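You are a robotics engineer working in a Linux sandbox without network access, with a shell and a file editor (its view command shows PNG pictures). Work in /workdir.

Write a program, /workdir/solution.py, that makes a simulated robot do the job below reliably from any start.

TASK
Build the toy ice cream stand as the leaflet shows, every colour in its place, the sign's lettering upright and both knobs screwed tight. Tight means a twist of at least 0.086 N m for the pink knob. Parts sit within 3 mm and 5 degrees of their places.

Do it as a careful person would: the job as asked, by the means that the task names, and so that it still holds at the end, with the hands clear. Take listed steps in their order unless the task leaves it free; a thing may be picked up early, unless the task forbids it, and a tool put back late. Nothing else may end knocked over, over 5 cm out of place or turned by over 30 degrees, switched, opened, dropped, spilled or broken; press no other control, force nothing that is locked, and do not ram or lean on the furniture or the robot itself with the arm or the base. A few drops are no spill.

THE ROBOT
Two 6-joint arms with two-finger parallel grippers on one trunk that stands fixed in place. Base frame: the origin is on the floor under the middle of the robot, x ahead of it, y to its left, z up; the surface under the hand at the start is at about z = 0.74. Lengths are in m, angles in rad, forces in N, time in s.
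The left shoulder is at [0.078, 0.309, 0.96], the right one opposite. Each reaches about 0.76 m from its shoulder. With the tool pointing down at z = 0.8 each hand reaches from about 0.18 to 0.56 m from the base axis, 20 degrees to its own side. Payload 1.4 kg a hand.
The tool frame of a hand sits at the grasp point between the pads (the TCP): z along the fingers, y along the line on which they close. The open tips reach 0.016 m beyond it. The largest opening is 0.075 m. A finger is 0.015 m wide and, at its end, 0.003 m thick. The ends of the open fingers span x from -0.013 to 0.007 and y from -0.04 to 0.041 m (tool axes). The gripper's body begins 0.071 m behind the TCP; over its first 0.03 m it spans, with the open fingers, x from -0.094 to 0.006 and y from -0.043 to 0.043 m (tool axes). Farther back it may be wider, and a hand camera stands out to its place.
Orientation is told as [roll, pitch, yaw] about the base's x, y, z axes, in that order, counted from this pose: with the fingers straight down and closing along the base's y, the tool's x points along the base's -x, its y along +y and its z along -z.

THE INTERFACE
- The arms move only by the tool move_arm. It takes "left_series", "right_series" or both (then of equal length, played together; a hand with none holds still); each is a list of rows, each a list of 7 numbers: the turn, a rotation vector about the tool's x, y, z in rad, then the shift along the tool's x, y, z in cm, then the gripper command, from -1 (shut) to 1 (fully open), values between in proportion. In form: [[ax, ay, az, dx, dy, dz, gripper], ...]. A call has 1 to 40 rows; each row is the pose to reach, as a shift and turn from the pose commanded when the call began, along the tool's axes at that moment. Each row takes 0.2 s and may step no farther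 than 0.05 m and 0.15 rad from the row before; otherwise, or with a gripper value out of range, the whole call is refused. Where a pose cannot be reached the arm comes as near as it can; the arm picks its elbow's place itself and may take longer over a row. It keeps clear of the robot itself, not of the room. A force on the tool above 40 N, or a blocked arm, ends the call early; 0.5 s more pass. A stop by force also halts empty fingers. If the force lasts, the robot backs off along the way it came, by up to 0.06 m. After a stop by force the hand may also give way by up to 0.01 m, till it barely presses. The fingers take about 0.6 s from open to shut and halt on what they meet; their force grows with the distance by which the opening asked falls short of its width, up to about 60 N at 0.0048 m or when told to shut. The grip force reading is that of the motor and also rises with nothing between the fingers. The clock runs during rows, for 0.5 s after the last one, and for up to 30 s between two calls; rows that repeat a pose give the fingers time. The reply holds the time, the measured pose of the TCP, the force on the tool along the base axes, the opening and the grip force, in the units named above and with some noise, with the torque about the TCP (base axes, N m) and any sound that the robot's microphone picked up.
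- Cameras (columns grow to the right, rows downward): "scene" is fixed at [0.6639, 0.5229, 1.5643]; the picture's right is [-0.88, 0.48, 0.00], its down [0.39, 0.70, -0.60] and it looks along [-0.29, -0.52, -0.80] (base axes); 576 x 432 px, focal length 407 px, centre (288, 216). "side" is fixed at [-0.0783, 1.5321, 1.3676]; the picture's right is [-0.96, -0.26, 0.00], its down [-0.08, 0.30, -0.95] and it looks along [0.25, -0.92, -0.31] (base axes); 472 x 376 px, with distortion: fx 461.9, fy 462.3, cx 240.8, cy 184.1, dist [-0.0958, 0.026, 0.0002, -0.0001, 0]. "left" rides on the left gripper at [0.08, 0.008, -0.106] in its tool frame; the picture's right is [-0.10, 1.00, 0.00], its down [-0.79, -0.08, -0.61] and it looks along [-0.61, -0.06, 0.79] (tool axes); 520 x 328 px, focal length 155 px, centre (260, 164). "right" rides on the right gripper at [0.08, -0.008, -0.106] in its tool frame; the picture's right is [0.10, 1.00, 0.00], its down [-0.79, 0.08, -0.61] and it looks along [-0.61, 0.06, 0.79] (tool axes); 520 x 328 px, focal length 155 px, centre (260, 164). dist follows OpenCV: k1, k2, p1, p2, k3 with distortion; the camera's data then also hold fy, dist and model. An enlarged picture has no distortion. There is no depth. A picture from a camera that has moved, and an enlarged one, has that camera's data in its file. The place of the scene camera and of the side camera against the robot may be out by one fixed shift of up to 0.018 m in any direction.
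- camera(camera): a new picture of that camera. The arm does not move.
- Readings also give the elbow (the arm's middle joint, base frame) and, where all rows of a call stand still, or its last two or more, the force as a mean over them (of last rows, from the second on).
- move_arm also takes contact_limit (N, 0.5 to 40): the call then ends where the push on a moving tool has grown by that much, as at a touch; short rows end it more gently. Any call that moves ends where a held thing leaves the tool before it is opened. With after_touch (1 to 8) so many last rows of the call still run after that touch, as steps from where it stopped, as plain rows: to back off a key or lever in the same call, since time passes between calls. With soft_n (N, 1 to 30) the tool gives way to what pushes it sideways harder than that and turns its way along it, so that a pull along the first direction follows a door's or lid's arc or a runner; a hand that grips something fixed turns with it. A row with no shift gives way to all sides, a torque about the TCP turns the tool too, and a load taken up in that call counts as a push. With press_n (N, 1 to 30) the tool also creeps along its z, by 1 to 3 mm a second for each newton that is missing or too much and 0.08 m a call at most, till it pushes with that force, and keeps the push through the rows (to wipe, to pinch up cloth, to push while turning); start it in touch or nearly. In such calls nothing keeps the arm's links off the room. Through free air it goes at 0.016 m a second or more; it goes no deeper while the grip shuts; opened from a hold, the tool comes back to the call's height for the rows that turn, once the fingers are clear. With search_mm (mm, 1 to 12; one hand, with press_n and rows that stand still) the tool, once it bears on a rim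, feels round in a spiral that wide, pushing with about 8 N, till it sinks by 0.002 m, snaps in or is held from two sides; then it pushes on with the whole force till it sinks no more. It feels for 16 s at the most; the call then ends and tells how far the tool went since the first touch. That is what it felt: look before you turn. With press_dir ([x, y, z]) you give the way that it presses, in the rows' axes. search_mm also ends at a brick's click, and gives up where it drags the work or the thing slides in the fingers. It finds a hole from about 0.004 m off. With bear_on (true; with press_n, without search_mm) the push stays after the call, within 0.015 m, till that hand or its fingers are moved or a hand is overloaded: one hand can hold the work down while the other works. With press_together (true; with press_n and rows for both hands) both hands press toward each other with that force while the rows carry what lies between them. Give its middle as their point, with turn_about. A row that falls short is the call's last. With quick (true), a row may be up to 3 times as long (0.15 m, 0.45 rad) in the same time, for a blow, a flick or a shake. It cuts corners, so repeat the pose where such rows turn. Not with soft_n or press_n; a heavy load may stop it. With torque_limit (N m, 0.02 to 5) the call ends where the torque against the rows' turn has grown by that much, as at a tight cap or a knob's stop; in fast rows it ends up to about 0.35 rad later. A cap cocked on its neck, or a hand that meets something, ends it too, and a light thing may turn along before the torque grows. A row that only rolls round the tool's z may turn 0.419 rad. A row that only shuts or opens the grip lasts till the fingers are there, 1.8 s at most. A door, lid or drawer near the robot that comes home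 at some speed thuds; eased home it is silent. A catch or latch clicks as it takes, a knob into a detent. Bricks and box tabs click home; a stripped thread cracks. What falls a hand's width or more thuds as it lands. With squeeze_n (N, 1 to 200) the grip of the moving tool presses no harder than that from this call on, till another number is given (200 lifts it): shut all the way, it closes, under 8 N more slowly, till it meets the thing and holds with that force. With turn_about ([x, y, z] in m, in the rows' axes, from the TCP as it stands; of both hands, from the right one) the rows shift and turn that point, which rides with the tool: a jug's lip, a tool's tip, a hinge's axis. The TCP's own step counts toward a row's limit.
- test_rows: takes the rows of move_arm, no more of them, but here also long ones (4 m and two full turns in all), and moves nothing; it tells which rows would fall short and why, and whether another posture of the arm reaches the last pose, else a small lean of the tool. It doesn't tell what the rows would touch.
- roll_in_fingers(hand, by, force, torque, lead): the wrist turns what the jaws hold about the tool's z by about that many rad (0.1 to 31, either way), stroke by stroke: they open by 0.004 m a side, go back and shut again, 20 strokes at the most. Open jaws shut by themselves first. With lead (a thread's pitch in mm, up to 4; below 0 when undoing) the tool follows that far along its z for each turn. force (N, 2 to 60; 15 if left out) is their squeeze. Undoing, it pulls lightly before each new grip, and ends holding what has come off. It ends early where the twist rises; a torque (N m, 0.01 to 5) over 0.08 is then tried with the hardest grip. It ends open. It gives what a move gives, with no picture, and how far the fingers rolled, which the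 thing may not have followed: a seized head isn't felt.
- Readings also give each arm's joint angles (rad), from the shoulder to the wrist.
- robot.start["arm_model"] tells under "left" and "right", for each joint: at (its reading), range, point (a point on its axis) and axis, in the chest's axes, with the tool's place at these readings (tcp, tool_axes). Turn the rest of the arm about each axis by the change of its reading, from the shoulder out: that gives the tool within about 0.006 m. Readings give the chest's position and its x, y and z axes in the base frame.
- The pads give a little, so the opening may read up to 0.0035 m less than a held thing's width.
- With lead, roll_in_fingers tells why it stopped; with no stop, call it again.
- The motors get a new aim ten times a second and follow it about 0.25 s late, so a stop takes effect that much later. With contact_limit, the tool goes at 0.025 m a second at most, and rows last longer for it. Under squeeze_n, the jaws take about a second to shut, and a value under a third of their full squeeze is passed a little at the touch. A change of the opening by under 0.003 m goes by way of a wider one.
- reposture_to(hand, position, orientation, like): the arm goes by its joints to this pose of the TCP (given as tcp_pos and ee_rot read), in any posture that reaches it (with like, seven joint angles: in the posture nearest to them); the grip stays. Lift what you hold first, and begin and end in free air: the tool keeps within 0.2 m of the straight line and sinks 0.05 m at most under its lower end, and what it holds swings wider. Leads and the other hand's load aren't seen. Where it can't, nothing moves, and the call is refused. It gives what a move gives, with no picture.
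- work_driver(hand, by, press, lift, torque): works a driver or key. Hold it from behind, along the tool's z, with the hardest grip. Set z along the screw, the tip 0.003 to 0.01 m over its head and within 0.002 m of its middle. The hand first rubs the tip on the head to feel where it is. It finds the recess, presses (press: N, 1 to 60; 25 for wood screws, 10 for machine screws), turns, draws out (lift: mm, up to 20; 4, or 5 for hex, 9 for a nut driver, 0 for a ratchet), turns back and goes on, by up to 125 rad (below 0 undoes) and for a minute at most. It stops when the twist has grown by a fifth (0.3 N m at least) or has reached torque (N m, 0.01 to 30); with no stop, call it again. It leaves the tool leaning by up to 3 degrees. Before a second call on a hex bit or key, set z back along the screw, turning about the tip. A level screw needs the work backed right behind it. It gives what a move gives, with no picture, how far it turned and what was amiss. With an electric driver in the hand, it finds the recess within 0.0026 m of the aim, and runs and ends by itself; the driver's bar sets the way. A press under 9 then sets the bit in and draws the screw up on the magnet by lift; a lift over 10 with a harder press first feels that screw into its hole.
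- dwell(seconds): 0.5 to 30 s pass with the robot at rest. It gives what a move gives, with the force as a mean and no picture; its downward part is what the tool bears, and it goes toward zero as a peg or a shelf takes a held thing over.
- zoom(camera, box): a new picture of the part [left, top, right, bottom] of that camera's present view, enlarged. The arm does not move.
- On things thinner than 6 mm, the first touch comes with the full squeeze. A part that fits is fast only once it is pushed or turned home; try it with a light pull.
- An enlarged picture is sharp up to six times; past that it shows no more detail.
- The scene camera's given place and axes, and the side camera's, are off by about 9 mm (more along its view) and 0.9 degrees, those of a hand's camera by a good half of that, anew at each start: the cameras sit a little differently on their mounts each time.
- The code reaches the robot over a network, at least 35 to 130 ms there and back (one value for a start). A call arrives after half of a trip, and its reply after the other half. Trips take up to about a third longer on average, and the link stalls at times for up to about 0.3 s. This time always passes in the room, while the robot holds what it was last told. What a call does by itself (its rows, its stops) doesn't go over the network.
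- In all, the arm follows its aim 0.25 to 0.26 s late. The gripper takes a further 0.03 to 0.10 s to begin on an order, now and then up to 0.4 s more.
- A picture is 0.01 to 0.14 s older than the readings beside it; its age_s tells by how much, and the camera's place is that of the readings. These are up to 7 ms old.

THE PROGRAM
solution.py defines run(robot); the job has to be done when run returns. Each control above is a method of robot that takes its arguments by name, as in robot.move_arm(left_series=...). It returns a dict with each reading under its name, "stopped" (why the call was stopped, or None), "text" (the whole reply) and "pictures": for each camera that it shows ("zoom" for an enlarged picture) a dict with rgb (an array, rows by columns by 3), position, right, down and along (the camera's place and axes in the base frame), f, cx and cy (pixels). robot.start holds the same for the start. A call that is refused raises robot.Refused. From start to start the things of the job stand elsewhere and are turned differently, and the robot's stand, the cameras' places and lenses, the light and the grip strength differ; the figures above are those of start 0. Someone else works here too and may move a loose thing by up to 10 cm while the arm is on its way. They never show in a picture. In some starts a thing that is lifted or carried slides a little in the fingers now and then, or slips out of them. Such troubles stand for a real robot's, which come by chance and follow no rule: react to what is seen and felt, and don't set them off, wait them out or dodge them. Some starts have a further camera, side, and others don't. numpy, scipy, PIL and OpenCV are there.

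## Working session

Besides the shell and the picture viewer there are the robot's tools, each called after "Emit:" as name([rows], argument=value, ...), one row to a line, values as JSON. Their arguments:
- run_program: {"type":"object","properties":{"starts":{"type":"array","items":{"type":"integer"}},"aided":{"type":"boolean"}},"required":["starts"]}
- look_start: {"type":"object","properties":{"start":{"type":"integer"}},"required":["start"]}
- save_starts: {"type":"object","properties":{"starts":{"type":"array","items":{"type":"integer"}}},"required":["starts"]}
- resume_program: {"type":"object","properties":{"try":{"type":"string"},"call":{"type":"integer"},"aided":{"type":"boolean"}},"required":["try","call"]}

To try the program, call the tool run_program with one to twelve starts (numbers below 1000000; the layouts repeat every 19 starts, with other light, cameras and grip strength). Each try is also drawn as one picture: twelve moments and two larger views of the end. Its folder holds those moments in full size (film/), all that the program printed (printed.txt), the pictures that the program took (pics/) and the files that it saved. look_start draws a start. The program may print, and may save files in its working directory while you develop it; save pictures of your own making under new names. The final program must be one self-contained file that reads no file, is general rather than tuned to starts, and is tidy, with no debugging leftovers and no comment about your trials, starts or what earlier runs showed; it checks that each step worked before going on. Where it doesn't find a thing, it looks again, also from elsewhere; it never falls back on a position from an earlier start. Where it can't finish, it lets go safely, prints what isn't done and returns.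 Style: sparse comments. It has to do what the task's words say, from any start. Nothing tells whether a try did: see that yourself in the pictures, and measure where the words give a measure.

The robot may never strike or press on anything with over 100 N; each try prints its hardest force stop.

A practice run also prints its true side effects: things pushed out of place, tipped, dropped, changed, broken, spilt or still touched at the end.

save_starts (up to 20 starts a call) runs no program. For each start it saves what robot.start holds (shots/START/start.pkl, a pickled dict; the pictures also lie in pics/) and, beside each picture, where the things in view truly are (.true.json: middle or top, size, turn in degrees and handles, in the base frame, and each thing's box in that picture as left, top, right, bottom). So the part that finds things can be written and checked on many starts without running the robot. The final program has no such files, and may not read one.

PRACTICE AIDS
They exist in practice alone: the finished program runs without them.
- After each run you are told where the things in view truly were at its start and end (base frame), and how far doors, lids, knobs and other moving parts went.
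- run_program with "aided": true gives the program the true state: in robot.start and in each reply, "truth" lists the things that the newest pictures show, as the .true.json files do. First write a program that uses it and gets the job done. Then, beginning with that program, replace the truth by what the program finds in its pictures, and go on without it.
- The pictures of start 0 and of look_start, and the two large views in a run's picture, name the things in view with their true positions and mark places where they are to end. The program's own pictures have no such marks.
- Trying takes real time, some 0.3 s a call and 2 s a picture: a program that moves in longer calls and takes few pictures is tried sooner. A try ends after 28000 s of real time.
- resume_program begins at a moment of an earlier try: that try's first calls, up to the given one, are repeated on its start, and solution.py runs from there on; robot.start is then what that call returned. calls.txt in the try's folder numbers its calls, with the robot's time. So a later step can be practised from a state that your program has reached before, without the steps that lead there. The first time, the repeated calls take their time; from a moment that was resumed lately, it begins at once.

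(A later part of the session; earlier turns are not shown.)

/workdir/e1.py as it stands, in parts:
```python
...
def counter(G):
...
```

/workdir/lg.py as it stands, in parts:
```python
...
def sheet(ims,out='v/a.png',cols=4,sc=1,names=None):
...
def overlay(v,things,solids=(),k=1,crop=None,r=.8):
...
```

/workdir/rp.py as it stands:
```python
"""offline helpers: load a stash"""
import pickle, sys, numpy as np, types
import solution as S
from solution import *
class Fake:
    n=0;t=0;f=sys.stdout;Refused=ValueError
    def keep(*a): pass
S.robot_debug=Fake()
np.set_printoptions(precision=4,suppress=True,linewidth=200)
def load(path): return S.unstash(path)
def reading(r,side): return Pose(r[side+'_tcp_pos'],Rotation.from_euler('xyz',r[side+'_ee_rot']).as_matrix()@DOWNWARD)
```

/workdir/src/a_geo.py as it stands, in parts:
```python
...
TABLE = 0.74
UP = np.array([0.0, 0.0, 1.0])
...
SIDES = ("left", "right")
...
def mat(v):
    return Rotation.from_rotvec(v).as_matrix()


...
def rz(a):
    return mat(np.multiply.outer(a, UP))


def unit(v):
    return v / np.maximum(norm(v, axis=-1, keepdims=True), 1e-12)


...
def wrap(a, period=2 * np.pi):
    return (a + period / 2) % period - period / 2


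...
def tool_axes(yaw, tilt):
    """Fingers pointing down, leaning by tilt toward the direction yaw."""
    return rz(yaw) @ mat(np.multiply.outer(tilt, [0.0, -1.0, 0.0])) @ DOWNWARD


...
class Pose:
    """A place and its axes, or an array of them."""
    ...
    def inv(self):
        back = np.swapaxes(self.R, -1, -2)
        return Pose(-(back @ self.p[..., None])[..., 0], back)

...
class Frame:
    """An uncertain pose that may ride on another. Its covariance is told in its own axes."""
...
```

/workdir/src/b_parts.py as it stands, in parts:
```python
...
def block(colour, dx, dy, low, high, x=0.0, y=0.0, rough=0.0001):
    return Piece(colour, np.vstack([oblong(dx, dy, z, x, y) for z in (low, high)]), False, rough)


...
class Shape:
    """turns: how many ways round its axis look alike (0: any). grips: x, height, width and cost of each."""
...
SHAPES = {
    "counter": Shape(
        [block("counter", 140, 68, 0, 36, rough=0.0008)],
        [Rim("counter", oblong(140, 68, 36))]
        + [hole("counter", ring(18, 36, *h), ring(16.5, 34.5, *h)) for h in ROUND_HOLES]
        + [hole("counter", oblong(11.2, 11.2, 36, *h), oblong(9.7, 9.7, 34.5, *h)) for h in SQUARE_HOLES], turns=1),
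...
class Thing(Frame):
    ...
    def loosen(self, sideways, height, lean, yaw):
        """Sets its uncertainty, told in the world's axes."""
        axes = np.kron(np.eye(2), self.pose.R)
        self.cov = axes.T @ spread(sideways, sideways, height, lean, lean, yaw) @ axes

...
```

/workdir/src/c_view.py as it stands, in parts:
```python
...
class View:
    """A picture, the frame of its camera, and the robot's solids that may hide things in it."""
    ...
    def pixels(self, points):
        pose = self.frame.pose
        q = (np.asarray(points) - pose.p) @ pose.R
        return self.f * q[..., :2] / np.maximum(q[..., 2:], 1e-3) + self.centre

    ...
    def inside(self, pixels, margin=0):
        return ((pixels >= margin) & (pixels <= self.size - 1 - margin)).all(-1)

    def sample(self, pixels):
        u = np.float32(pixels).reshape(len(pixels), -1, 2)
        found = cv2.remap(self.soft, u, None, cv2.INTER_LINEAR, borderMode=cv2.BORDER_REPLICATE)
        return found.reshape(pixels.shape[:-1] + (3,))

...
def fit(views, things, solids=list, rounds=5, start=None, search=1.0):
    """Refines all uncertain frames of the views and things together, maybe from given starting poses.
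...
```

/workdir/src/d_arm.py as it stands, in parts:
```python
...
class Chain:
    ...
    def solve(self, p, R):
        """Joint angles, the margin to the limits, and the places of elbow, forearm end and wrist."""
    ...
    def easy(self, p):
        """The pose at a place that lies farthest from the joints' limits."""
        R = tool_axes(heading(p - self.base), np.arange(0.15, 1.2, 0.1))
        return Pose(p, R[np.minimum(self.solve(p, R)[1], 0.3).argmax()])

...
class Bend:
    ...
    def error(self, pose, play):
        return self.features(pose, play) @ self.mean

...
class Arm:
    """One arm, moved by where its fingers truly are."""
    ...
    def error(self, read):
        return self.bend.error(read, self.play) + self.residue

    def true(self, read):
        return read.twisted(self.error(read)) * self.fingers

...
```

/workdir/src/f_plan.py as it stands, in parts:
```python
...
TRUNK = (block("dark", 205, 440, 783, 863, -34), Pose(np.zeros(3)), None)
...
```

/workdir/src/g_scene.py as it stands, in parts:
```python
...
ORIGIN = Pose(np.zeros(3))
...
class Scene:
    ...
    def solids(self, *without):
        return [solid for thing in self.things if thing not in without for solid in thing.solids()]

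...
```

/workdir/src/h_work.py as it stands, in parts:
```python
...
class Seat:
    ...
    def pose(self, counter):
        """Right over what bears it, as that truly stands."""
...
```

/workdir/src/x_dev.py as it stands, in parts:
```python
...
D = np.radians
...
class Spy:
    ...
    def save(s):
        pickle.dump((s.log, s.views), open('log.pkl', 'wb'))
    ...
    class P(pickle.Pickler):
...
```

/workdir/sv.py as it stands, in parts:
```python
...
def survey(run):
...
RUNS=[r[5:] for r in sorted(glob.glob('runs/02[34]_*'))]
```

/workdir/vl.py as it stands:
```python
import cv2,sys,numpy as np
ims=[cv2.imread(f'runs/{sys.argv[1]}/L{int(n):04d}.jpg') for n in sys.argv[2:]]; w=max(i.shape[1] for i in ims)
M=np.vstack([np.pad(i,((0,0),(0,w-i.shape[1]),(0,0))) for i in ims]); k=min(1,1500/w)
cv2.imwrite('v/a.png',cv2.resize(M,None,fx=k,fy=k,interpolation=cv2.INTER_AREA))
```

```bash
cd /workdir; cat > e36.py <<'E'
from rp import *
import glob
rows_=[]
for run in sorted(glob.glob('runs/028_*')):
  log,vs=pickle.load(open(run+'/log.pkl','rb')); b=load(run+'/m01.pkl')
  n0=int([l for l in open(run+'/dbg.txt') if 'STASH m01' in l][0].split()[-1])
  for arm in b.arms:
    side=arm.side; cmd=arm.command
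    for i in range(n0+1,len(log)+1):
        name,k,r=log[i-1]
        if side+'_series' not in k: continue
        way=[cmd*Pose(np.array(x[3:6])/100,mat(x[:3])) for x in k[side+'_series']]; q0=arm.chain.solve(cmd.p,cmd.R)[0]; cmd=way[-1]; P=reading(r,side)
        if 'out of reach' in r['text']: break
        if r['stopped']: cmd=P; continue
        q=arm.chain.solve(cmd.p,cmd.R)[0]; qa=arm.chain.solve(P.p,P.R)[0]
        rows_.append([int(run[-2:]),i,side=='right',*q,*(qa-q),*(q-q0)])
A=np.array(rows_); np.save('lag.npy',A)
for j in range(6): print('joint',j+1,np.percentile(A[:,9+j],[0,1,10,50,90,99,100]))
for lo in np.arange(1.1,1.56,0.04):
    s=(A[:,6]>=lo)&(A[:,6]<lo+.04)
    if s.any(): print('%.2f'%lo,s.sum(),np.percentile(A[s,12],[0,10,50,90,100]), 'up',np.median(A[s&(A[:,18]>0.03),12]).round(3) if (s&(A[:,18]>0.03)).any() else '', 'down',np.median(A[s&(A[:,18]<-0.03),12]).round(3) if (s&(A[:,18]<-0.03)).any() else '')
s=(A[:,6]>1.43)&(abs(A[:,18])>.05); print(A[s][:,[0,1,2,5,6,11,12,18]][:30])
E
OMP_NUM_THREADS=1 python3 e36.py
```

```text
joint 1 [-0.0394 -0.0076 -0.0033 -0.0001  0.0034  0.007   0.0113]
joint 2 [-0.0525 -0.0215 -0.011  -0.0029  0.0055  0.0138  0.0272]
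joint 3 [-0.0443 -0.0293 -0.0128 -0.0003  0.01    0.0231  0.0438]
joint 4 [-0.1063 -0.0156 -0.0073  0.0014  0.0139  0.0315  0.0666]
joint 5 [-0.0111 -0.0086 -0.0049 -0.0002  0.0049  0.0099  0.0216]
joint 6 [-0.0281 -0.0141 -0.0067 -0.0006  0.0041  0.0097  0.0154]
1.10 30 [-0.0205 -0.0087  0.0013  0.0079  0.0222] up -0.006 down 0.002
1.14 25 [-0.0094 -0.008  -0.0002  0.0091  0.0194] up -0.002 down 0.001
1.18 52 [-0.0107 -0.0067  0.0002  0.0043  0.019 ] up -0.003 down 0.001
1.22 55 [-0.0114 -0.0075 -0.0032  0.002   0.007 ] up -0.005 down -0.003
1.26 111 [-0.015  -0.0064 -0.0002  0.008   0.0148] up -0.0 down -0.002
1.30 152 [-0.0174 -0.0081 -0.0012  0.0052  0.0114] up -0.003 down -0.0
1.34 39 [-0.012  -0.0088 -0.0027  0.006   0.0122] up -0.005 down -0.003
1.38 35 [-0.0244 -0.0089 -0.0004  0.0045  0.0078] up -0.001 down 0.002
1.42 54 [-0.0128 -0.0072 -0.0008  0.0109  0.0156] up -0.001 down -0.004
1.46 21 [-0.0321 -0.0049  0.0019  0.0082  0.0156] up 0.001 down 
1.50 6 [-0.1063 -0.0842 -0.0043 -0.0013 -0.0009] up -0.004 down 
[[  38.      352.        0.        1.0082    1.4539    0.0135   -0.0115    0.0717]
 [  38.      161.        1.        1.6592    1.4437    0.0036   -0.0051    0.1629]
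 [  38.      561.        1.        1.6333    1.4313   -0.0038   -0.0007    0.1534]
 [  38.      626.        1.        1.6798    1.4371   -0.0071    0.0033    0.1601]
 [  42.      295.        1.        1.8002    1.4404    0.0076   -0.0056    0.129 ]
 [  50.      522.        1.        0.578     1.5379    0.005    -0.1063    1.5648]
 [  51.      176.        0.        1.8256    1.5112    0.0077   -0.0017    0.1551]
 [  51.      496.        0.        1.7176    1.4316    0.0031   -0.0021    0.0758]
 [  51.      671.        0.        1.8068    1.5108    0.0028   -0.0038    0.1543]
 [  51.      686.        0.        0.9042    1.48     -0.011     0.0077    0.0861]
 [  51.      772.        0.        1.7206    1.4739    0.0075   -0.0044    0.1169]
 [  51.      850.        0.        1.7747    1.4349    0.0027    0.0004    0.0783]
 [  51.      932.        0.        1.8427    1.4524    0.0038   -0.0072    0.0958]
 [  51.     1003.        0.        1.7015    1.4858    0.006    -0.0045    0.129 ]
 [  51.     1085.        0.        1.8173    1.4795    0.0029   -0.0033    0.1228]
 [  51.     1157.        0.        1.8102    1.5062    0.0004   -0.0009    0.1491]
 [  51.     1237.        0.        1.706     1.4556    0.0105   -0.0073    0.0982]
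 [  51.      201.        1.        1.7517    1.4343    0.0029    0.0011    0.1375]
 [  51.      519.        1.        1.8068    1.4765    0.0136   -0.0034    0.1823]
 [  51.      796.        1.        1.7727    1.4476    0.0041   -0.004     0.1532]
 [  51.      876.        1.        1.7904    1.4743    0.0107   -0.0049    0.1803]
 [  51.     1030.        1.        1.7376    1.4416    0.0105   -0.0068    0.1471]
 [  51.     1102.        1.        1.8146    1.4399    0.0042   -0.0044    0.1454]
 [  51.     1261.        1.        1.7263    1.4613    0.0086   -0.0055    0.167 ]
 [  55.     1029.        0.        0.7843    1.4554    0.0051    0.0023    0.1041]
 [  55.     1033.        0.        0.7644    1.4698   -0.0057    0.0048    0.1216]
 [  55.     1037.        0.        0.7688    1.4667   -0.0039    0.006     0.1213]
 [  55.     1041.        0.        0.773     1.4636   -0.005     0.0036    0.1209]
 [  55.     1045.        0.        0.7774    1.4604   -0.0055    0.0056    0.1205]
 [  55.     1052.        0.        0.7821    1.457    -0.0018    0.0056    0.1201]]
```

```bash
cd /workdir; python3 - <<'E'
import numpy as np
np.set_printoptions(precision=3,suppress=True,linewidth=200)
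A=np.load('lag.npy')
for r in np.unique(A[:,0]):
    for s in (0,1):
        B=A[(A[:,0]==r)&(A[:,2]==s)]; k=np.argsort(-B[:,6])[:3]; print(int(r),s,[(B[i,6].round(3),B[i,12].round(3),B[i,7:9].round(1)) for i in k])
print(A[(abs(A[:,9:15])>[.02,.04,.04,.03,.02,.02]).any(1)][:,:15])
E
python3 vl.py 028_start50 518 530; ls runs/028_start50/film
```

```text
38 0 [(np.float64(1.505), np.float64(-0.062), array([1.6, 0.1])), (np.float64(1.473), np.float64(-0.032), array([1.6, 0.1])), (np.float64(1.454), np.float64(-0.012), array([1.7, 0.6]))]
38 1 [(np.float64(1.483), np.float64(0.008), array([1.6, 0. ])), (np.float64(1.449), np.float64(-0.003), array([1.6, 0.3])), (np.float64(1.444), np.float64(-0.005), array([1.6, 0.2]))]
42 0 [(np.float64(1.399), np.float64(-0.008), array([ 1.5, -0.3])), (np.float64(1.346), np.float64(-0.008), array([1.9, 1.5])), (np.float64(1.346), np.float64(-0.007), array([1.9, 1.5]))]
42 1 [(np.float64(1.44), np.float64(-0.006), array([ 1.5, -0.3])), (np.float64(1.439), np.float64(-0.007), array([ 1.5, -0.2])), (np.float64(1.391), np.float64(-0.006), array([1.7, 0.5]))]
47 0 [(np.float64(1.334), np.float64(0.004), array([2. , 1.2])), (np.float64(1.334), np.float64(0.01), array([2. , 1.2])), (np.float64(1.331), np.float64(0.01), array([2. , 1.2]))]
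47 1 [(np.float64(1.338), np.float64(-0.004), array([ 1.5, -0.3])), (np.float64(1.337), np.float64(-0.003), array([ 1.5, -0.3])), (np.float64(1.336), np.float64(-0.009), array([ 1.5, -0.3]))]
50 0 [(np.float64(1.322), np.float64(-0.006), array([1.6, 0. ])), (np.float64(1.32), np.float64(0.003), array([1.6, 0. ])), (np.float64(1.319), np.float64(0.001), array([1.6, 0. ]))]
50 1 [(np.float64(1.538), np.float64(-0.106), array([ 1. , -1.2])), (np.float64(1.262), np.float64(-0.001), array([ 1.6, -0.2])), (np.float64(1.261), np.float64(-0.006), array([ 1.6, -0.2]))]
51 0 [(np.float64(1.511), np.float64(-0.002), array([ 1.5, -0.3])), (np.float64(1.511), np.float64(-0.004), array([ 1.5, -0.5])), (np.float64(1.506), np.float64(-0.001), array([ 1.5, -0.6]))]
51 1 [(np.float64(1.477), np.float64(-0.003), array([ 1.6, -0. ])), (np.float64(1.474), np.float64(-0.005), array([ 1.6, -0.4])), (np.float64(1.461), np.float64(-0.006), array([ 1.6, -0.3]))]
55 0 [(np.float64(1.47), np.float64(0.005), array([ 1.2, -1.2])), (np.float64(1.47), np.float64(-0.002), array([ 1.2, -1.2])), (np.float64(1.467), np.float64(0.006), array([ 1.2, -1.2]))]
55 1 [(np.float64(1.51), np.float64(-0.005), array([1.6, 0.5])), (np.float64(1.427), np.float64(-0.004), array([ 1.6, -0.4])), (np.float64(1.425), np.float64(-0.013), array([ 1.6, -0. ]))]
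[[ 38.    361.      0.      0.102   0.644   0.736   1.473   1.591   0.056  -0.      0.001  -0.007  -0.032  -0.002  -0.002]
 [ 38.    362.      0.      0.099   0.642   0.743   1.505   1.592   0.058  -0.001  -0.002   0.005  -0.062  -0.001  -0.002]
 [ 42.    702.      0.      0.381   0.317   2.476   0.131   0.745  -1.307  -0.006  -0.001  -0.016   0.031  -0.004  -0.028]
 [ 42.    707.      0.      0.371   0.735   0.816   0.771   1.272  -0.219   0.003   0.027  -0.044   0.03    0.001  -0.003]
 [ 42.    725.      0.      0.427   0.584   1.149   0.462   1.507   0.028   0.001   0.012  -0.042   0.022  -0.009  -0.008]
 [ 42.    870.      0.      0.557   0.746   0.98    0.637   2.087   0.595  -0.     -0.02    0.038  -0.035  -0.004  -0.013]
 [ 42.    338.      1.      0.513   0.981   0.997   0.706   1.529  -0.01   -0.004  -0.01   -0.015   0.031   0.004  -0.002]
 [ 47.    365.      0.      0.714   0.582   1.405   0.926   1.7     0.486  -0.003  -0.007  -0.03    0.041  -0.005   0.004]
 [ 47.    490.      0.      0.711   0.373   2.475  -0.172   1.11   -0.752   0.002  -0.023   0.004   0.031   0.004   0.003]
 [ 47.    491.      0.      0.711   0.373   2.475  -0.172   1.11   -0.752   0.002  -0.024   0.004   0.032   0.004   0.004]
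 [ 47.    549.      1.      0.35    0.582   1.344   0.876   0.711  -1.122  -0.002   0.006   0.      0.019   0.022  -0.002]
 [ 50.    360.      1.      0.432   0.513   1.631   0.824   1.223  -1.242   0.003  -0.006  -0.024   0.032   0.005  -0.002]
 [ 50.    522.      1.      0.285   0.788   0.578   1.538   0.989  -1.234   0.003   0.005   0.005  -0.106   0.01   -0.001]
 [ 51.    589.      1.      0.03   -0.239   2.529   0.289   1.637  -0.007   0.002  -0.02   -0.026   0.03    0.002   0.001]
 [ 55.    173.      0.      0.353   1.052   0.842   0.883   1.367  -0.382  -0.     -0.013   0.044  -0.026   0.002  -0.   ]
 [ 55.    805.      0.      0.562   0.776   2.258   0.428   0.815   1.289  -0.039  -0.053  -0.013   0.067   0.017   0.003]
 [ 55.    844.      0.      0.559   0.752   2.255   0.432   0.825   1.165  -0.021  -0.028  -0.014   0.038   0.009  -0.003]
 [ 55.    211.      1.      0.74    0.503   1.776   0.656   1.276  -1.063   0.001  -0.01   -0.015   0.031  -0.004   0.005]
 [ 55.    260.      1.      0.526   0.115   2.332   0.344   1.723   0.368   0.001  -0.015  -0.018   0.034  -0.     -0.   ]
 [ 55.    261.      1.      0.526   0.115   2.332   0.344   1.723   0.368  -0.001  -0.016  -0.018   0.039  -0.002  -0.002]
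 [ 55.    427.      1.      0.829   0.601   1.312   0.903   2.031   0.966  -0.001  -0.017  -0.038   0.055   0.001  -0.011]
 [ 55.    433.      1.      0.823   0.621   1.289   0.918   2.027   0.97    0.002  -0.029  -0.028   0.043  -0.001  -0.008]
 [ 55.    439.      1.      0.82    0.605   1.309   0.904   2.043   0.974   0.003  -0.023  -0.022   0.036  -0.009  -0.002]
 [ 55.    445.      1.      0.836   0.618   1.303   0.909   2.051   0.991  -0.     -0.031  -0.027   0.041   0.009  -0.008]
 [ 55.    451.      1.      0.824   0.612   1.309   0.901   2.042   0.986   0.006  -0.029  -0.029   0.043  -0.     -0.012]
 [ 55.    457.      1.      0.834   0.611   1.318   0.904   2.066   1.001   0.001  -0.023  -0.037   0.043  -0.003  -0.007]
 [ 55.    463.      1.      0.838   0.616   1.3     0.911   2.065   0.998   0.002  -0.021  -0.028   0.041   0.005  -0.006]
 [ 55.    469.      1.      0.831   0.614   1.297   0.919   2.068   1.      0.006  -0.022  -0.023   0.035   0.001  -0.002]
 [ 55.    616.      1.      0.305   0.006   2.219   0.383   1.798   0.352   0.005  -0.02   -0.029   0.033   0.007  -0.   ]
 [ 55.    617.      1.      0.305   0.006   2.219   0.383   1.798   0.352   0.003  -0.024  -0.03    0.036   0.007  -0.001]
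 [ 55.    985.      1.      0.436   0.255   1.674   0.902   1.311  -0.988  -0.001  -0.048  -0.024   0.042  -0.005   0.011]
 [ 55.    986.      1.      0.436   0.255   1.674   0.902   1.311  -0.988  -0.001  -0.048  -0.029   0.048  -0.008   0.015]]
00_0s.png
01_38s.png
02_119s.png
03_158s.png
04_234s.png
05_364s.png
06_512s.png
07_747s.png
08_1021s.png
09_1192s.png
10_1403s.png
11_1573s.png
```

```bash
cd /workdir; cat > e37.py <<'E'
from rp import *
import glob,json
for run in sorted(glob.glob('runs/02[48]_*')):
    fs=sorted(glob.glob(run+'/m01.pkl'))
    if not fs: continue
    try: b=load(fs[0])
    except Exception as e: print(run,repr(e)); continue
    n=int(run.split('start')[1])%19
    C=[t for t in json.load(open(f'shots/{n}/pics/000_scene.true.json'))['things'] if 'counter' in t['name']][0]
    g=b.counter.pose.p[:2]-C['centre'][:2]; dy=wrap(b.counter.pose.yaw-np.radians(C['yaw']))
    gt=g+dy*np.cross(UP,np.array([0.171,0,0])-b.counter.pose.p)[:2]
    base=[a.bend.mean[8:11]*0.015 for a in b.arms]
    P=[a.chain.easy(np.array([0.22,0.1*-a.chain.sign,0.8])) for a in b.arms]
    print(run[5:],'gauge at trunk',(gt*1000).round(1),'yaw %.3f'%dy,'base',[(x*1000).round(1) for x in base],'mean-g',((np.mean(base,0)[:2]-gt)*1000).round(1),'err-g',[((a.bend.error(p,0)[:3]-[*gt,0])*1000).round(0) for a,p in zip(b.arms,P)])
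E
OMP_NUM_THREADS=1 python3 e37.py
```

```text
024_start0 gauge at trunk [-0. 10.] yaw 0.006 base [array([11.8,  6.7, -5.4]), array([ 8.2,  8.7, -5.1])] mean-g [10.  -2.3] err-g [array([ 4., 21., -2.]), array([ 9., -0., -5.])]
024_start13 gauge at trunk [10.9 -8.5] yaw -0.007 base [array([-2.9, -9.9, -2.8]), array([  8.9, -15.9,  -3.1])] mean-g [-7.9 -4.4] err-g [array([  6., -21.,   0.]), array([-3.,  3., -0.])]
024_start15 gauge at trunk [17.1 19.8] yaw -0.009 base [array([ 27.5,  19.9, -11.1]), array([29.9, 19.7, -6.7])] mean-g [11.6 -0. ] err-g [array([ 1., 11., -6.]), array([ 10.,  -6., -10.])]
024_start17 gauge at trunk [  7.4 -11. ] yaw 0.005 base [array([ 17.2, -16.4,  -8.5]), array([12.4, -9.7,  0.1])] mean-g [ 7.4 -2.1] err-g [array([ 8., 10.,  2.]), array([ 3.,  1., -7.])]
024_start9 gauge at trunk [-11.4 -16.4] yaw -0.002 base [array([ -8.7, -19.8,  -8.9]), array([-20.7, -16.3,  -2.7])] mean-g [-3.3 -1.6] err-g [array([ 8., -5., -1.]), array([-6.,  7.,  0.])]
028_start38 gauge at trunk [-21.8  24.2] yaw -0.000 base [array([-5.9, 21.3, -3.8]), array([-16.6,  22.5,  -3.2])] mean-g [10.6 -2.3] err-g [array([ 4., 14., -6.]), array([-4., -1.,  3.])]
028_start42 gauge at trunk [-10.5  -5.8] yaw 0.012 base [array([  0.5, -12.5,  -3. ]), array([-15.5,  -6.4,  -1. ])] mean-g [ 3.  -3.7] err-g [array([ 9., 14., -6.]), array([ 1.,  5., -9.])]
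028_start47 gauge at trunk [10.   3.5] yaw 0.002 base [array([11. ,  1.4, -7.5]), array([1.9, 4.2, 1.8])] mean-g [-3.6 -0.8] err-g [array([-3., -2., -3.]), array([-7., -3., 11.])]
028_start50 gauge at trunk [ -6.8 -12.7] yaw -0.004 base [array([ -8.4, -15.6,  -7.6]), array([ 5.8, -8.8, -0.3])] mean-g [5.5 0.4] err-g [array([ 8., -3.,  1.]), array([  2., -18.,   5.])]
028_start51 gauge at trunk [13.5  7.2] yaw -0.013 base [array([ 1.,  4., -2.]), array([11.2, -0.6, -3.8])] mean-g [-7.4 -5.5] err-g [array([ -0., -14.,   6.]), array([-3., -3., -7.])]
028_start55 gauge at trunk [-0.6  6.4] yaw -0.006 base [array([11.8,  0.7, -4.9]), array([ 2. ,  9.1, -2.6])] mean-g [ 7.5 -1.5] err-g [array([ 8.,  8., -4.]), array([ 3.,  1., -7.])]
```

```bash
cd /workdir; cat > e38.py <<'E'
from sv import *
SHAPES['trunk']=Shape([TRUNK[0]])
ims=[]
for r in RUNS+[x[5:] for x in sorted(glob.glob('runs/028*'))]:
    try: vs,T,C=survey(r)
    except Exception as e: print(r,e); continue
    n=int(r.split('start')[1])%19
    C0=[t for t in json.load(open(f'shots/{n}/pics/000_scene.true.json'))['things'] if 'counter' in t['name']][0]
    G=C.pose*Pose([*C0['centre'][:2],TABLE],rz(D(C0['yaw']))).inv(); out=r[4:]+' g '+str((G([0.171,0,0.8])-[0.171,0,0.8])[:2].round(3)*1000)
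    for cams in (['scene'],['side'],['scene','side']):
        V=[v for v in vs if v.name=='full' and v.cam in cams]
        if not V: continue
        t=Thing('trunk',ORIGIN); t.loosen(0.02,1e-4,1e-4,0.01); rep=fit(V,[t],rounds=7)
        out+='  '+' '.join('%d/%.2f'%x for x in rep.values())+' '+str(((t.pose([0.171,0,.8])-G([0.171,0,.8]))[:2]*1000).round(0))+' %.0f'%(1000*wrap(t.pose.yaw-G.yaw))
        if cams==['scene'] and len(ims)<6: ims.append(overlay(V[0],[t]))
    print(out,flush=True)
sheet(ims,'v/a.png',cols=3,sc=.8)
E
OMP_NUM_THREADS=1 timeout 550 python3 e38.py
```

```text
start20 g [-33.  -7.]  87/0.64 [-22.  15.] -10  73/0.53 [-9. 25.] -13  88/0.56 69/0.35 [-21.  25.] -11
start21 g [ 10. -26.]  29/0.93 [-11. -10.] 4  72/0.49 [-12.  21.] 6  28/0.82 72/0.50 [-11.  21.] 4
start22 g [-12.  37.]  67/0.76 [-16.   9.] 5  7/1.00 [-10.  -5.] 8  69/0.78 6/1.00 [-13.   7.] 2
start23 g [-17.  -7.]  81/0.65 [-36.  10.] -4  8/0.88 [-17. -15.] -23  81/0.65 6/0.17 [-37.  10.] -3
start24 g [-11.   1.]  61/0.84 [-13.  13.] 1  66/0.64 [-20. -13.] 6  59/0.76 67/0.61 [-15. -12.] 3
start27 g [ 4. -3.]  94/0.66 [-19.  -8.] -0  36/0.86 [-10.  20.] 6  91/0.53 35/0.77 [-13.  21.] 5
start28 g [65. 23.]  44/0.45 [-70.  17.] 7  29/0.62 [  3. -24.] 32  89/0.33 21/0.81 [-9. 16.] 6
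start29 g [11. -7.]  91/0.59 [-16. -18.] 2  15/0.80 [-10.  -2.] 11  91/0.64 14/0.21 [-12. -16.] 1
start30 g [-6.  1.]  94/0.66 [-13.   8.] -0  27/0.74 [-14. -20.] -2  94/0.65 22/0.50 [-14.   8.] 0
start32 g [11. -3.]  62/0.79 [-15.   4.] -1  15/1.00 [-6. 15.] 5  64/0.67 11/0.55 [-15.  15.] -1
start33 g [-5. -2.]  31/0.94 [-10.  -5.] -1  60/0.78 [-7. 34.] -0  30/0.90 60/0.80 [-9. 37.] 1
start34 g [-2.  3.]  105/0.31 [-6. 13.] 14  82/0.50 [-28. -27.] 7  105/0.23 83/0.42 [-17.   9.] -13
start0 g [-0. 10.]  94/0.71 [-16.  -9.] 2  80/0.38 [-10. -32.] -10  95/0.63 82/0.22 [-14. -14.] 1
start13 g [11. -9.]  87/0.62 [-15.  11.] 3  69/0.67 [-11.  20.] 11  86/0.50 68/0.60 [-13.  21.] 3
start15 g [17. 20.]  55/0.82 [-10. -17.] 5  60/0.87 [ -8. -28.] 6  54/0.80 60/0.87 [ -9. -29.] 4
start17 g [  7. -11.]  83/0.69 [-19.  14.] -5  81/0.78 [-8. 28.] -2  83/0.70 77/0.16 [-19.  14.] -5
start4 g [70. -9.]  81/0.75 [-18. -17.] 2  23/0.35 [-39.  25.] 5  81/0.67 26/0.65 [-15. -16.] 1
start9 g [-11. -16.]  83/0.63 [-17. -12.] 1  59/0.61 [ 11. -24.] 3  84/0.42 51/0.55 [-15. -26.] -13
start38 g [-22.  24.]  75/0.76 [-14.  16.] 4  75/0.76 [-14.  16.] 4
start42 g [-10.  -6.]  84/0.75 [-17.  10.] -3  28/0.64 [ -9. -43.] 1  84/0.68 28/0.71 [-13.   8.] -5
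start47 g [10.  4.]  70/0.70 [-19.  14.] 0  15/0.87 [-13. -14.] 3  69/0.71 15/0.73 [-16.  12.] -2
start50 g [ -7. -13.]  58/0.74 [-11.  14.] -0  7/1.00 [-9.  3.] 2  60/0.73 6/1.00 [-10.  -6.] 1
start51 g [14.  7.]  41/0.68 [ -9. -15.] 8  75/0.55 [ -2. -34.] 8  40/0.60 74/0.57 [ -9. -33.] 10
start55 g [-1.  6.]  90/0.69 [-17.  12.] -3  16/0.88 [-7. 20.] -2  90/0.69 19/0.00 [-17.  12.] -4
```

View /workdir/v/a.png

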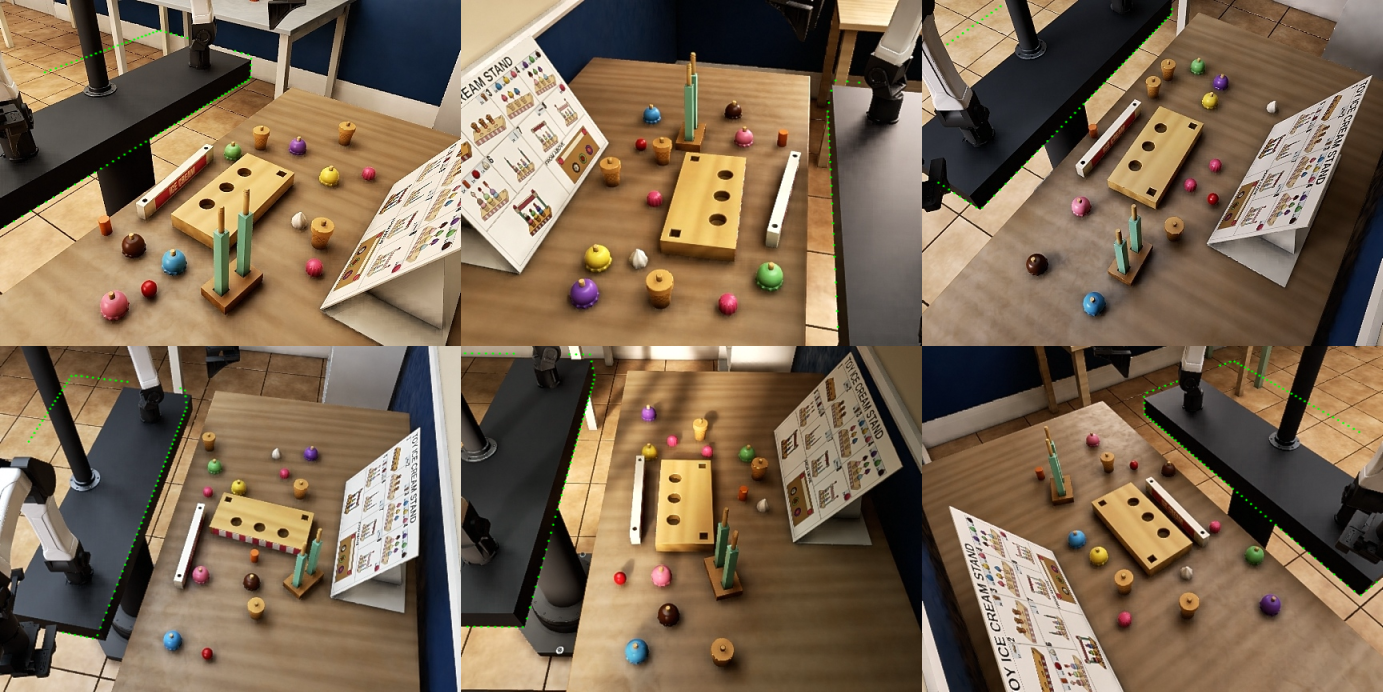

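```bash
cd /workdir; cat > e39.py <<'E'
from sv import *
V=[]
for r in RUNS+[x[5:] for x in sorted(glob.glob('runs/028*'))]:
    vs,T,C=survey(r); n=int(r.split('start')[1])%19
    C0=[t for t in json.load(open(f'shots/{n}/pics/000_scene.true.json'))['things'] if 'counter' in t['name']][0]
    G=C.pose*Pose([*C0['centre'][:2],TABLE],rz(D(C0['yaw']))).inv()
    for v in vs:
        if v.name=='full' and v.cam in('scene','side'):
            S=v.screens(); V.append(dict(run=r,cam=v.cam,rgb=v.rgb,f=v.f,c=v.centre,p=v.frame.pose.p,R=v.frame.pose.R,G=(G.p,G.R),arms=None))
pickle.dump(V,open('trunkviews.pkl','wb'))
E
OMP_NUM_THREADS=1 python3 e39.py; cat > e40.py <<'E'
from lg import *
V=[]
for d in pickle.load(open('trunkviews.pkl','rb')):
    G=Pose(*d['G']); v=View(dict(rgb=d['rgb'],f=d['f'],cx=d['c'][0]+.5,cy=d['c'][1]+.5),Frame(G.inv()*Pose(d['p'],d['R']))); v.cam=d['cam']; V.append(v)
def score(a,b,out):
    s=[]
    for v in V:
        P=np.linspace(a,b,40); u=v.pixels(P); t=unit(u[-1]-u[0]); n=np.array([-t[1],t[0]]); n*=np.sign((v.pixels(P[20]+out*.01)-u[20])@n)
        ok=v.inside(u,3)
        if ok.sum()>8:
            i,o=v.sample((u-n)[ok][None])[0].mean(1),v.sample((u+n)[ok][None])[0].mean(1); s.append(np.clip((o-i)/(o+i+10),-.5,.5).mean())
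    return np.mean(s)
xs=np.arange(.135,.18,.003); zs=np.arange(.76,.81,.004)
M=np.array([[score([x,-.35,z],[x,.35,z],np.array([1,0,-1.])) for x in xs] for z in zs]); k=np.unravel_index(M.argmax(),M.shape); print('front bottom',xs[k[1]],zs[k[0]],M.max()); print((M*100).round(0))
xs=np.arange(-.24,-.05,.004); zs=np.arange(.83,.89,.004)
M=np.array([[score([x,-.35,z],[x,.35,z],np.array([-1,0,1.])) for x in xs] for z in zs]); k=np.unravel_index(M.argmax(),M.shape); print('back top',xs[k[1]],zs[k[0]],M.max())
ys=np.arange(.38,.47,.003)
for sg in(1,-1):
  for zs,up in((np.arange(.83,.89,.004),1),(np.arange(.76,.81,.004),-1)):
    M=np.array([[score([-.08,y*sg,z],[.15,y*sg,z],np.array([0,sg,up*1.])) for y in ys] for z in zs]); k=np.unravel_index(M.argmax(),M.shape); print('end',sg,up,ys[k[1]],zs[k[0]],M.max())
E
OMP_NUM_THREADS=1 timeout 500 python3 e40.py
```

```text
front bottom 0.16200000000000003 0.796 0.20002641
[[ 8.  6.  4.  4.  4.  3.  2.  3.  2. -0. -2. -2. -2. -0.  1.]
 [ 6.  9.  6.  5.  4.  5.  3.  3.  2.  1. -1. -2. -3. -1.  0.]
 [ 4.  7.  8.  7.  6.  5.  4.  4.  2.  0.  0. -1. -2. -2. -0.]
 [ 1.  5.  8.  9.  8.  7.  6.  4.  3.  1. -1. -1. -1. -1. -1.]
 [-0.  1.  5.  8.  9. 10.  8.  6.  4.  1. -1. -2. -1. -0. -0.]
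 [-1.  0.  2.  5.  9. 11. 12.  9.  6.  2. -0. -3. -2.  0.  1.]
 [-1. -1.  0.  1.  5. 10. 12. 14. 11.  4.  0. -2. -3. -1.  1.]
 [-1. -1. -1.  0.  0.  5. 11. 15. 17. 10.  1. -2. -2. -2. -0.]
 [-2. -2. -1. -1. -1.  0.  4. 12. 18. 18.  6. -1. -2. -2. -1.]
 [-3. -2. -2. -1. -1. -0.  1.  4. 15. 20. 15.  4. -0. -1.  0.]
 [-3. -2. -2. -2. -1. -1. -0.  0.  5. 18. 18. 11.  4.  0.  1.]
 [-2. -3. -2. -2. -1. -1. -0.  0.  1.  9. 16. 14. 11.  5.  3.]
 [-2. -2. -3. -2. -2. -1. -1. -0.  0.  4. 10. 12. 12. 11.  7.]]
back top -0.07999999999999985 0.854 0.098603904
end 1 1 0.43100000000000005 0.858 0.12356537
end 1 -1 0.43100000000000005 0.796 0.08095543
end -1 1 0.4670000000000001 0.882 0.06500902
end -1 -1 0.43400000000000005 0.796 0.1448433
```

```bash
cd /workdir; cat > e38.py <<'E'
from lg import *
SHAPES['trunk']=Shape([block("dark", 121, 432, 796, 856, 41, rough=0.002)])
st=pickle.load(open('shots/0/start.pkl','rb'))
class R0: start=st
arms=[Arm(R0,s) for s in SIDES]
S=[x for a in arms for x in a.solids(pose=Pose([0.19,0.5*-a.chain.sign,1.0],tool_axes(0.8*-a.chain.sign,0.1)))]
runs={}
for d in pickle.load(open('trunkviews.pkl','rb')):
    v=View(dict(rgb=d['rgb'],f=d['f'],cx=d['c'][0]+.5,cy=d['c'][1]+.5),Frame(Pose(d['p'],d['R'])),S.copy); v.cam=d['cam']; runs.setdefault(d['run'],(Pose(*d['G']),[]))[1].append(v)
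for r,(G,vs) in runs.items():
    out=r[4:]+' g '+str((G([0.171,0,0.8])-[0.171,0,0.8])[:2].round(3)*1000)
    for cams in (['scene'],['scene','side']):
        V=[v for v in vs if v.cam in cams]; res=[]
        for x in (0,-.02,.02,-.04,.04):
            t=Thing('trunk',Pose([x,0,0])); t.loosen(0.015,1e-4,1e-4,0.01); rep=fit(V,[t],rounds=6); c,s=np.array(list(rep.values())).T
            res.append((c@s/(c.sum()+10),t))
        s,t=max(res,key=lambda r:r[0])
        out+='   %.2f '%s+str(((t.pose([0.171,0,.8])-G([0.171,0,.8]))[:2]*1000).round(0))+' %.0f'%(1000*wrap(t.pose.yaw-G.yaw))+' '+','.join('%.0f'%(100*x[0]) for x in res)
    print(out,flush=True)
E
OMP_NUM_THREADS=1 timeout 550 python3 e38.py
```

```text
start20 g [-33.  -7.]   0.89 [1. 4.] -10 89,89,89,89,89   0.87 [1. 3.] -14 87,87,87,87,87
start21 g [ 10. -26.]   0.68 [0. 1.] 5 68,68,68,68,68   0.85 [ 2. -2.] 5 84,75,84,84,85
start22 g [-12.  37.]   0.85 [ 1. -2.] 6 82,85,82,85,81   0.88 [ 1. -2.] 5 83,88,83,88,84
start23 g [-17.  -7.]   0.87 [1. 0.] -5 87,87,86,71,87   0.90 [ 2. -1.] -3 89,89,89,90,90
start24 g [-11.   1.]   0.85 [1. 8.] 3 84,85,85,84,85   0.92 [-2.  1.] -1 92,92,92,92,91
start27 g [ 4. -3.]   0.87 [ 1. -0.] -1 87,87,87,87,87   0.90 [ 1. -2.] -1 90,90,90,90,90
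start28 g [65. 23.]   0.86 [-10.  -4.] -2 86,28,86,45,86   0.86 [-8. -3.] -8 86,31,86,41,86
start29 g [11. -7.]   0.87 [ 2. -2.] 3 87,87,87,58,87   0.80 [ 2. -3.] 7 80,79,80,53,80
start30 g [-6.  1.]   0.88 [ 1. -1.] -1 88,88,88,88,88   0.90 [1. 1.] -1 90,90,90,90,90
start32 g [11. -3.]   0.86 [ 2. -2.] 0 85,85,85,86,85   0.90 [ 3. -4.] 1 89,88,88,90,89
start33 g [-5. -2.]   0.00 [5. 2.] 3 0,0,0,0,0   0.78 [ 2. -3.] -1 78,78,78,78,60
start34 g [-2.  3.]   0.84 [ 3. -0.] 5 84,84,84,84,84   0.84 [ 2. -1.] 4 83,83,84,84,84
start0 g [-0. 10.]   0.89 [ 1. -1.] 2 89,82,89,82,89   0.90 [ 1. -1.] 3 90,90,90,90,90
start13 g [11. -9.]   0.86 [ 2. -2.] 2 86,85,86,62,85   0.87 [ 1. -3.] 1 87,87,86,87,87
start15 g [17. 20.]   0.78 [-0.  1.] 6 78,78,78,78,78   0.85 [ 0. -1.] 9 84,85,84,38,84
start17 g [  7. -11.]   0.87 [1. 0.] -3 73,87,87,69,87   0.91 [ 1. -0.] -2 90,91,91,58,91
start4 g [70. -9.]   0.71 [2. 0.] -1 69,49,71,50,71   0.79 [2. 0.] 1 54,43,79,46,79
start9 g [-11. -16.]   0.86 [-0. -1.] 0 86,86,85,86,85   0.86 [-0.  0.] -1 85,86,85,85,86
start38 g [-22.  24.]   0.86 [ 1. -2.] 3 84,84,86,85,86   0.86 [ 1. -2.] 3 84,84,86,85,86
start42 g [-10.  -6.]   0.89 [ 2. -1.] -2 89,86,89,65,88   0.89 [ 2. -1.] -2 89,87,89,59,89
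start47 g [10.  4.]   0.87 [ 1. -1.] -1 87,87,87,62,87   0.88 [1. 0.] 1 88,88,88,52,88
start50 g [ -7. -13.]   0.86 [ 1. -2.] -1 86,86,86,86,86   0.88 [ 2. -2.] 0 88,88,88,88,88
start51 g [14.  7.]   0.86 [ 3. -1.] 8 81,86,81,86,86   0.86 [ 3. -3.] 11 86,86,86,86,86
start55 g [-1.  6.]   0.86 [2. 1.] -2 86,86,86,85,86   0.88 [2. 1.] -2 87,87,88,87,87
```

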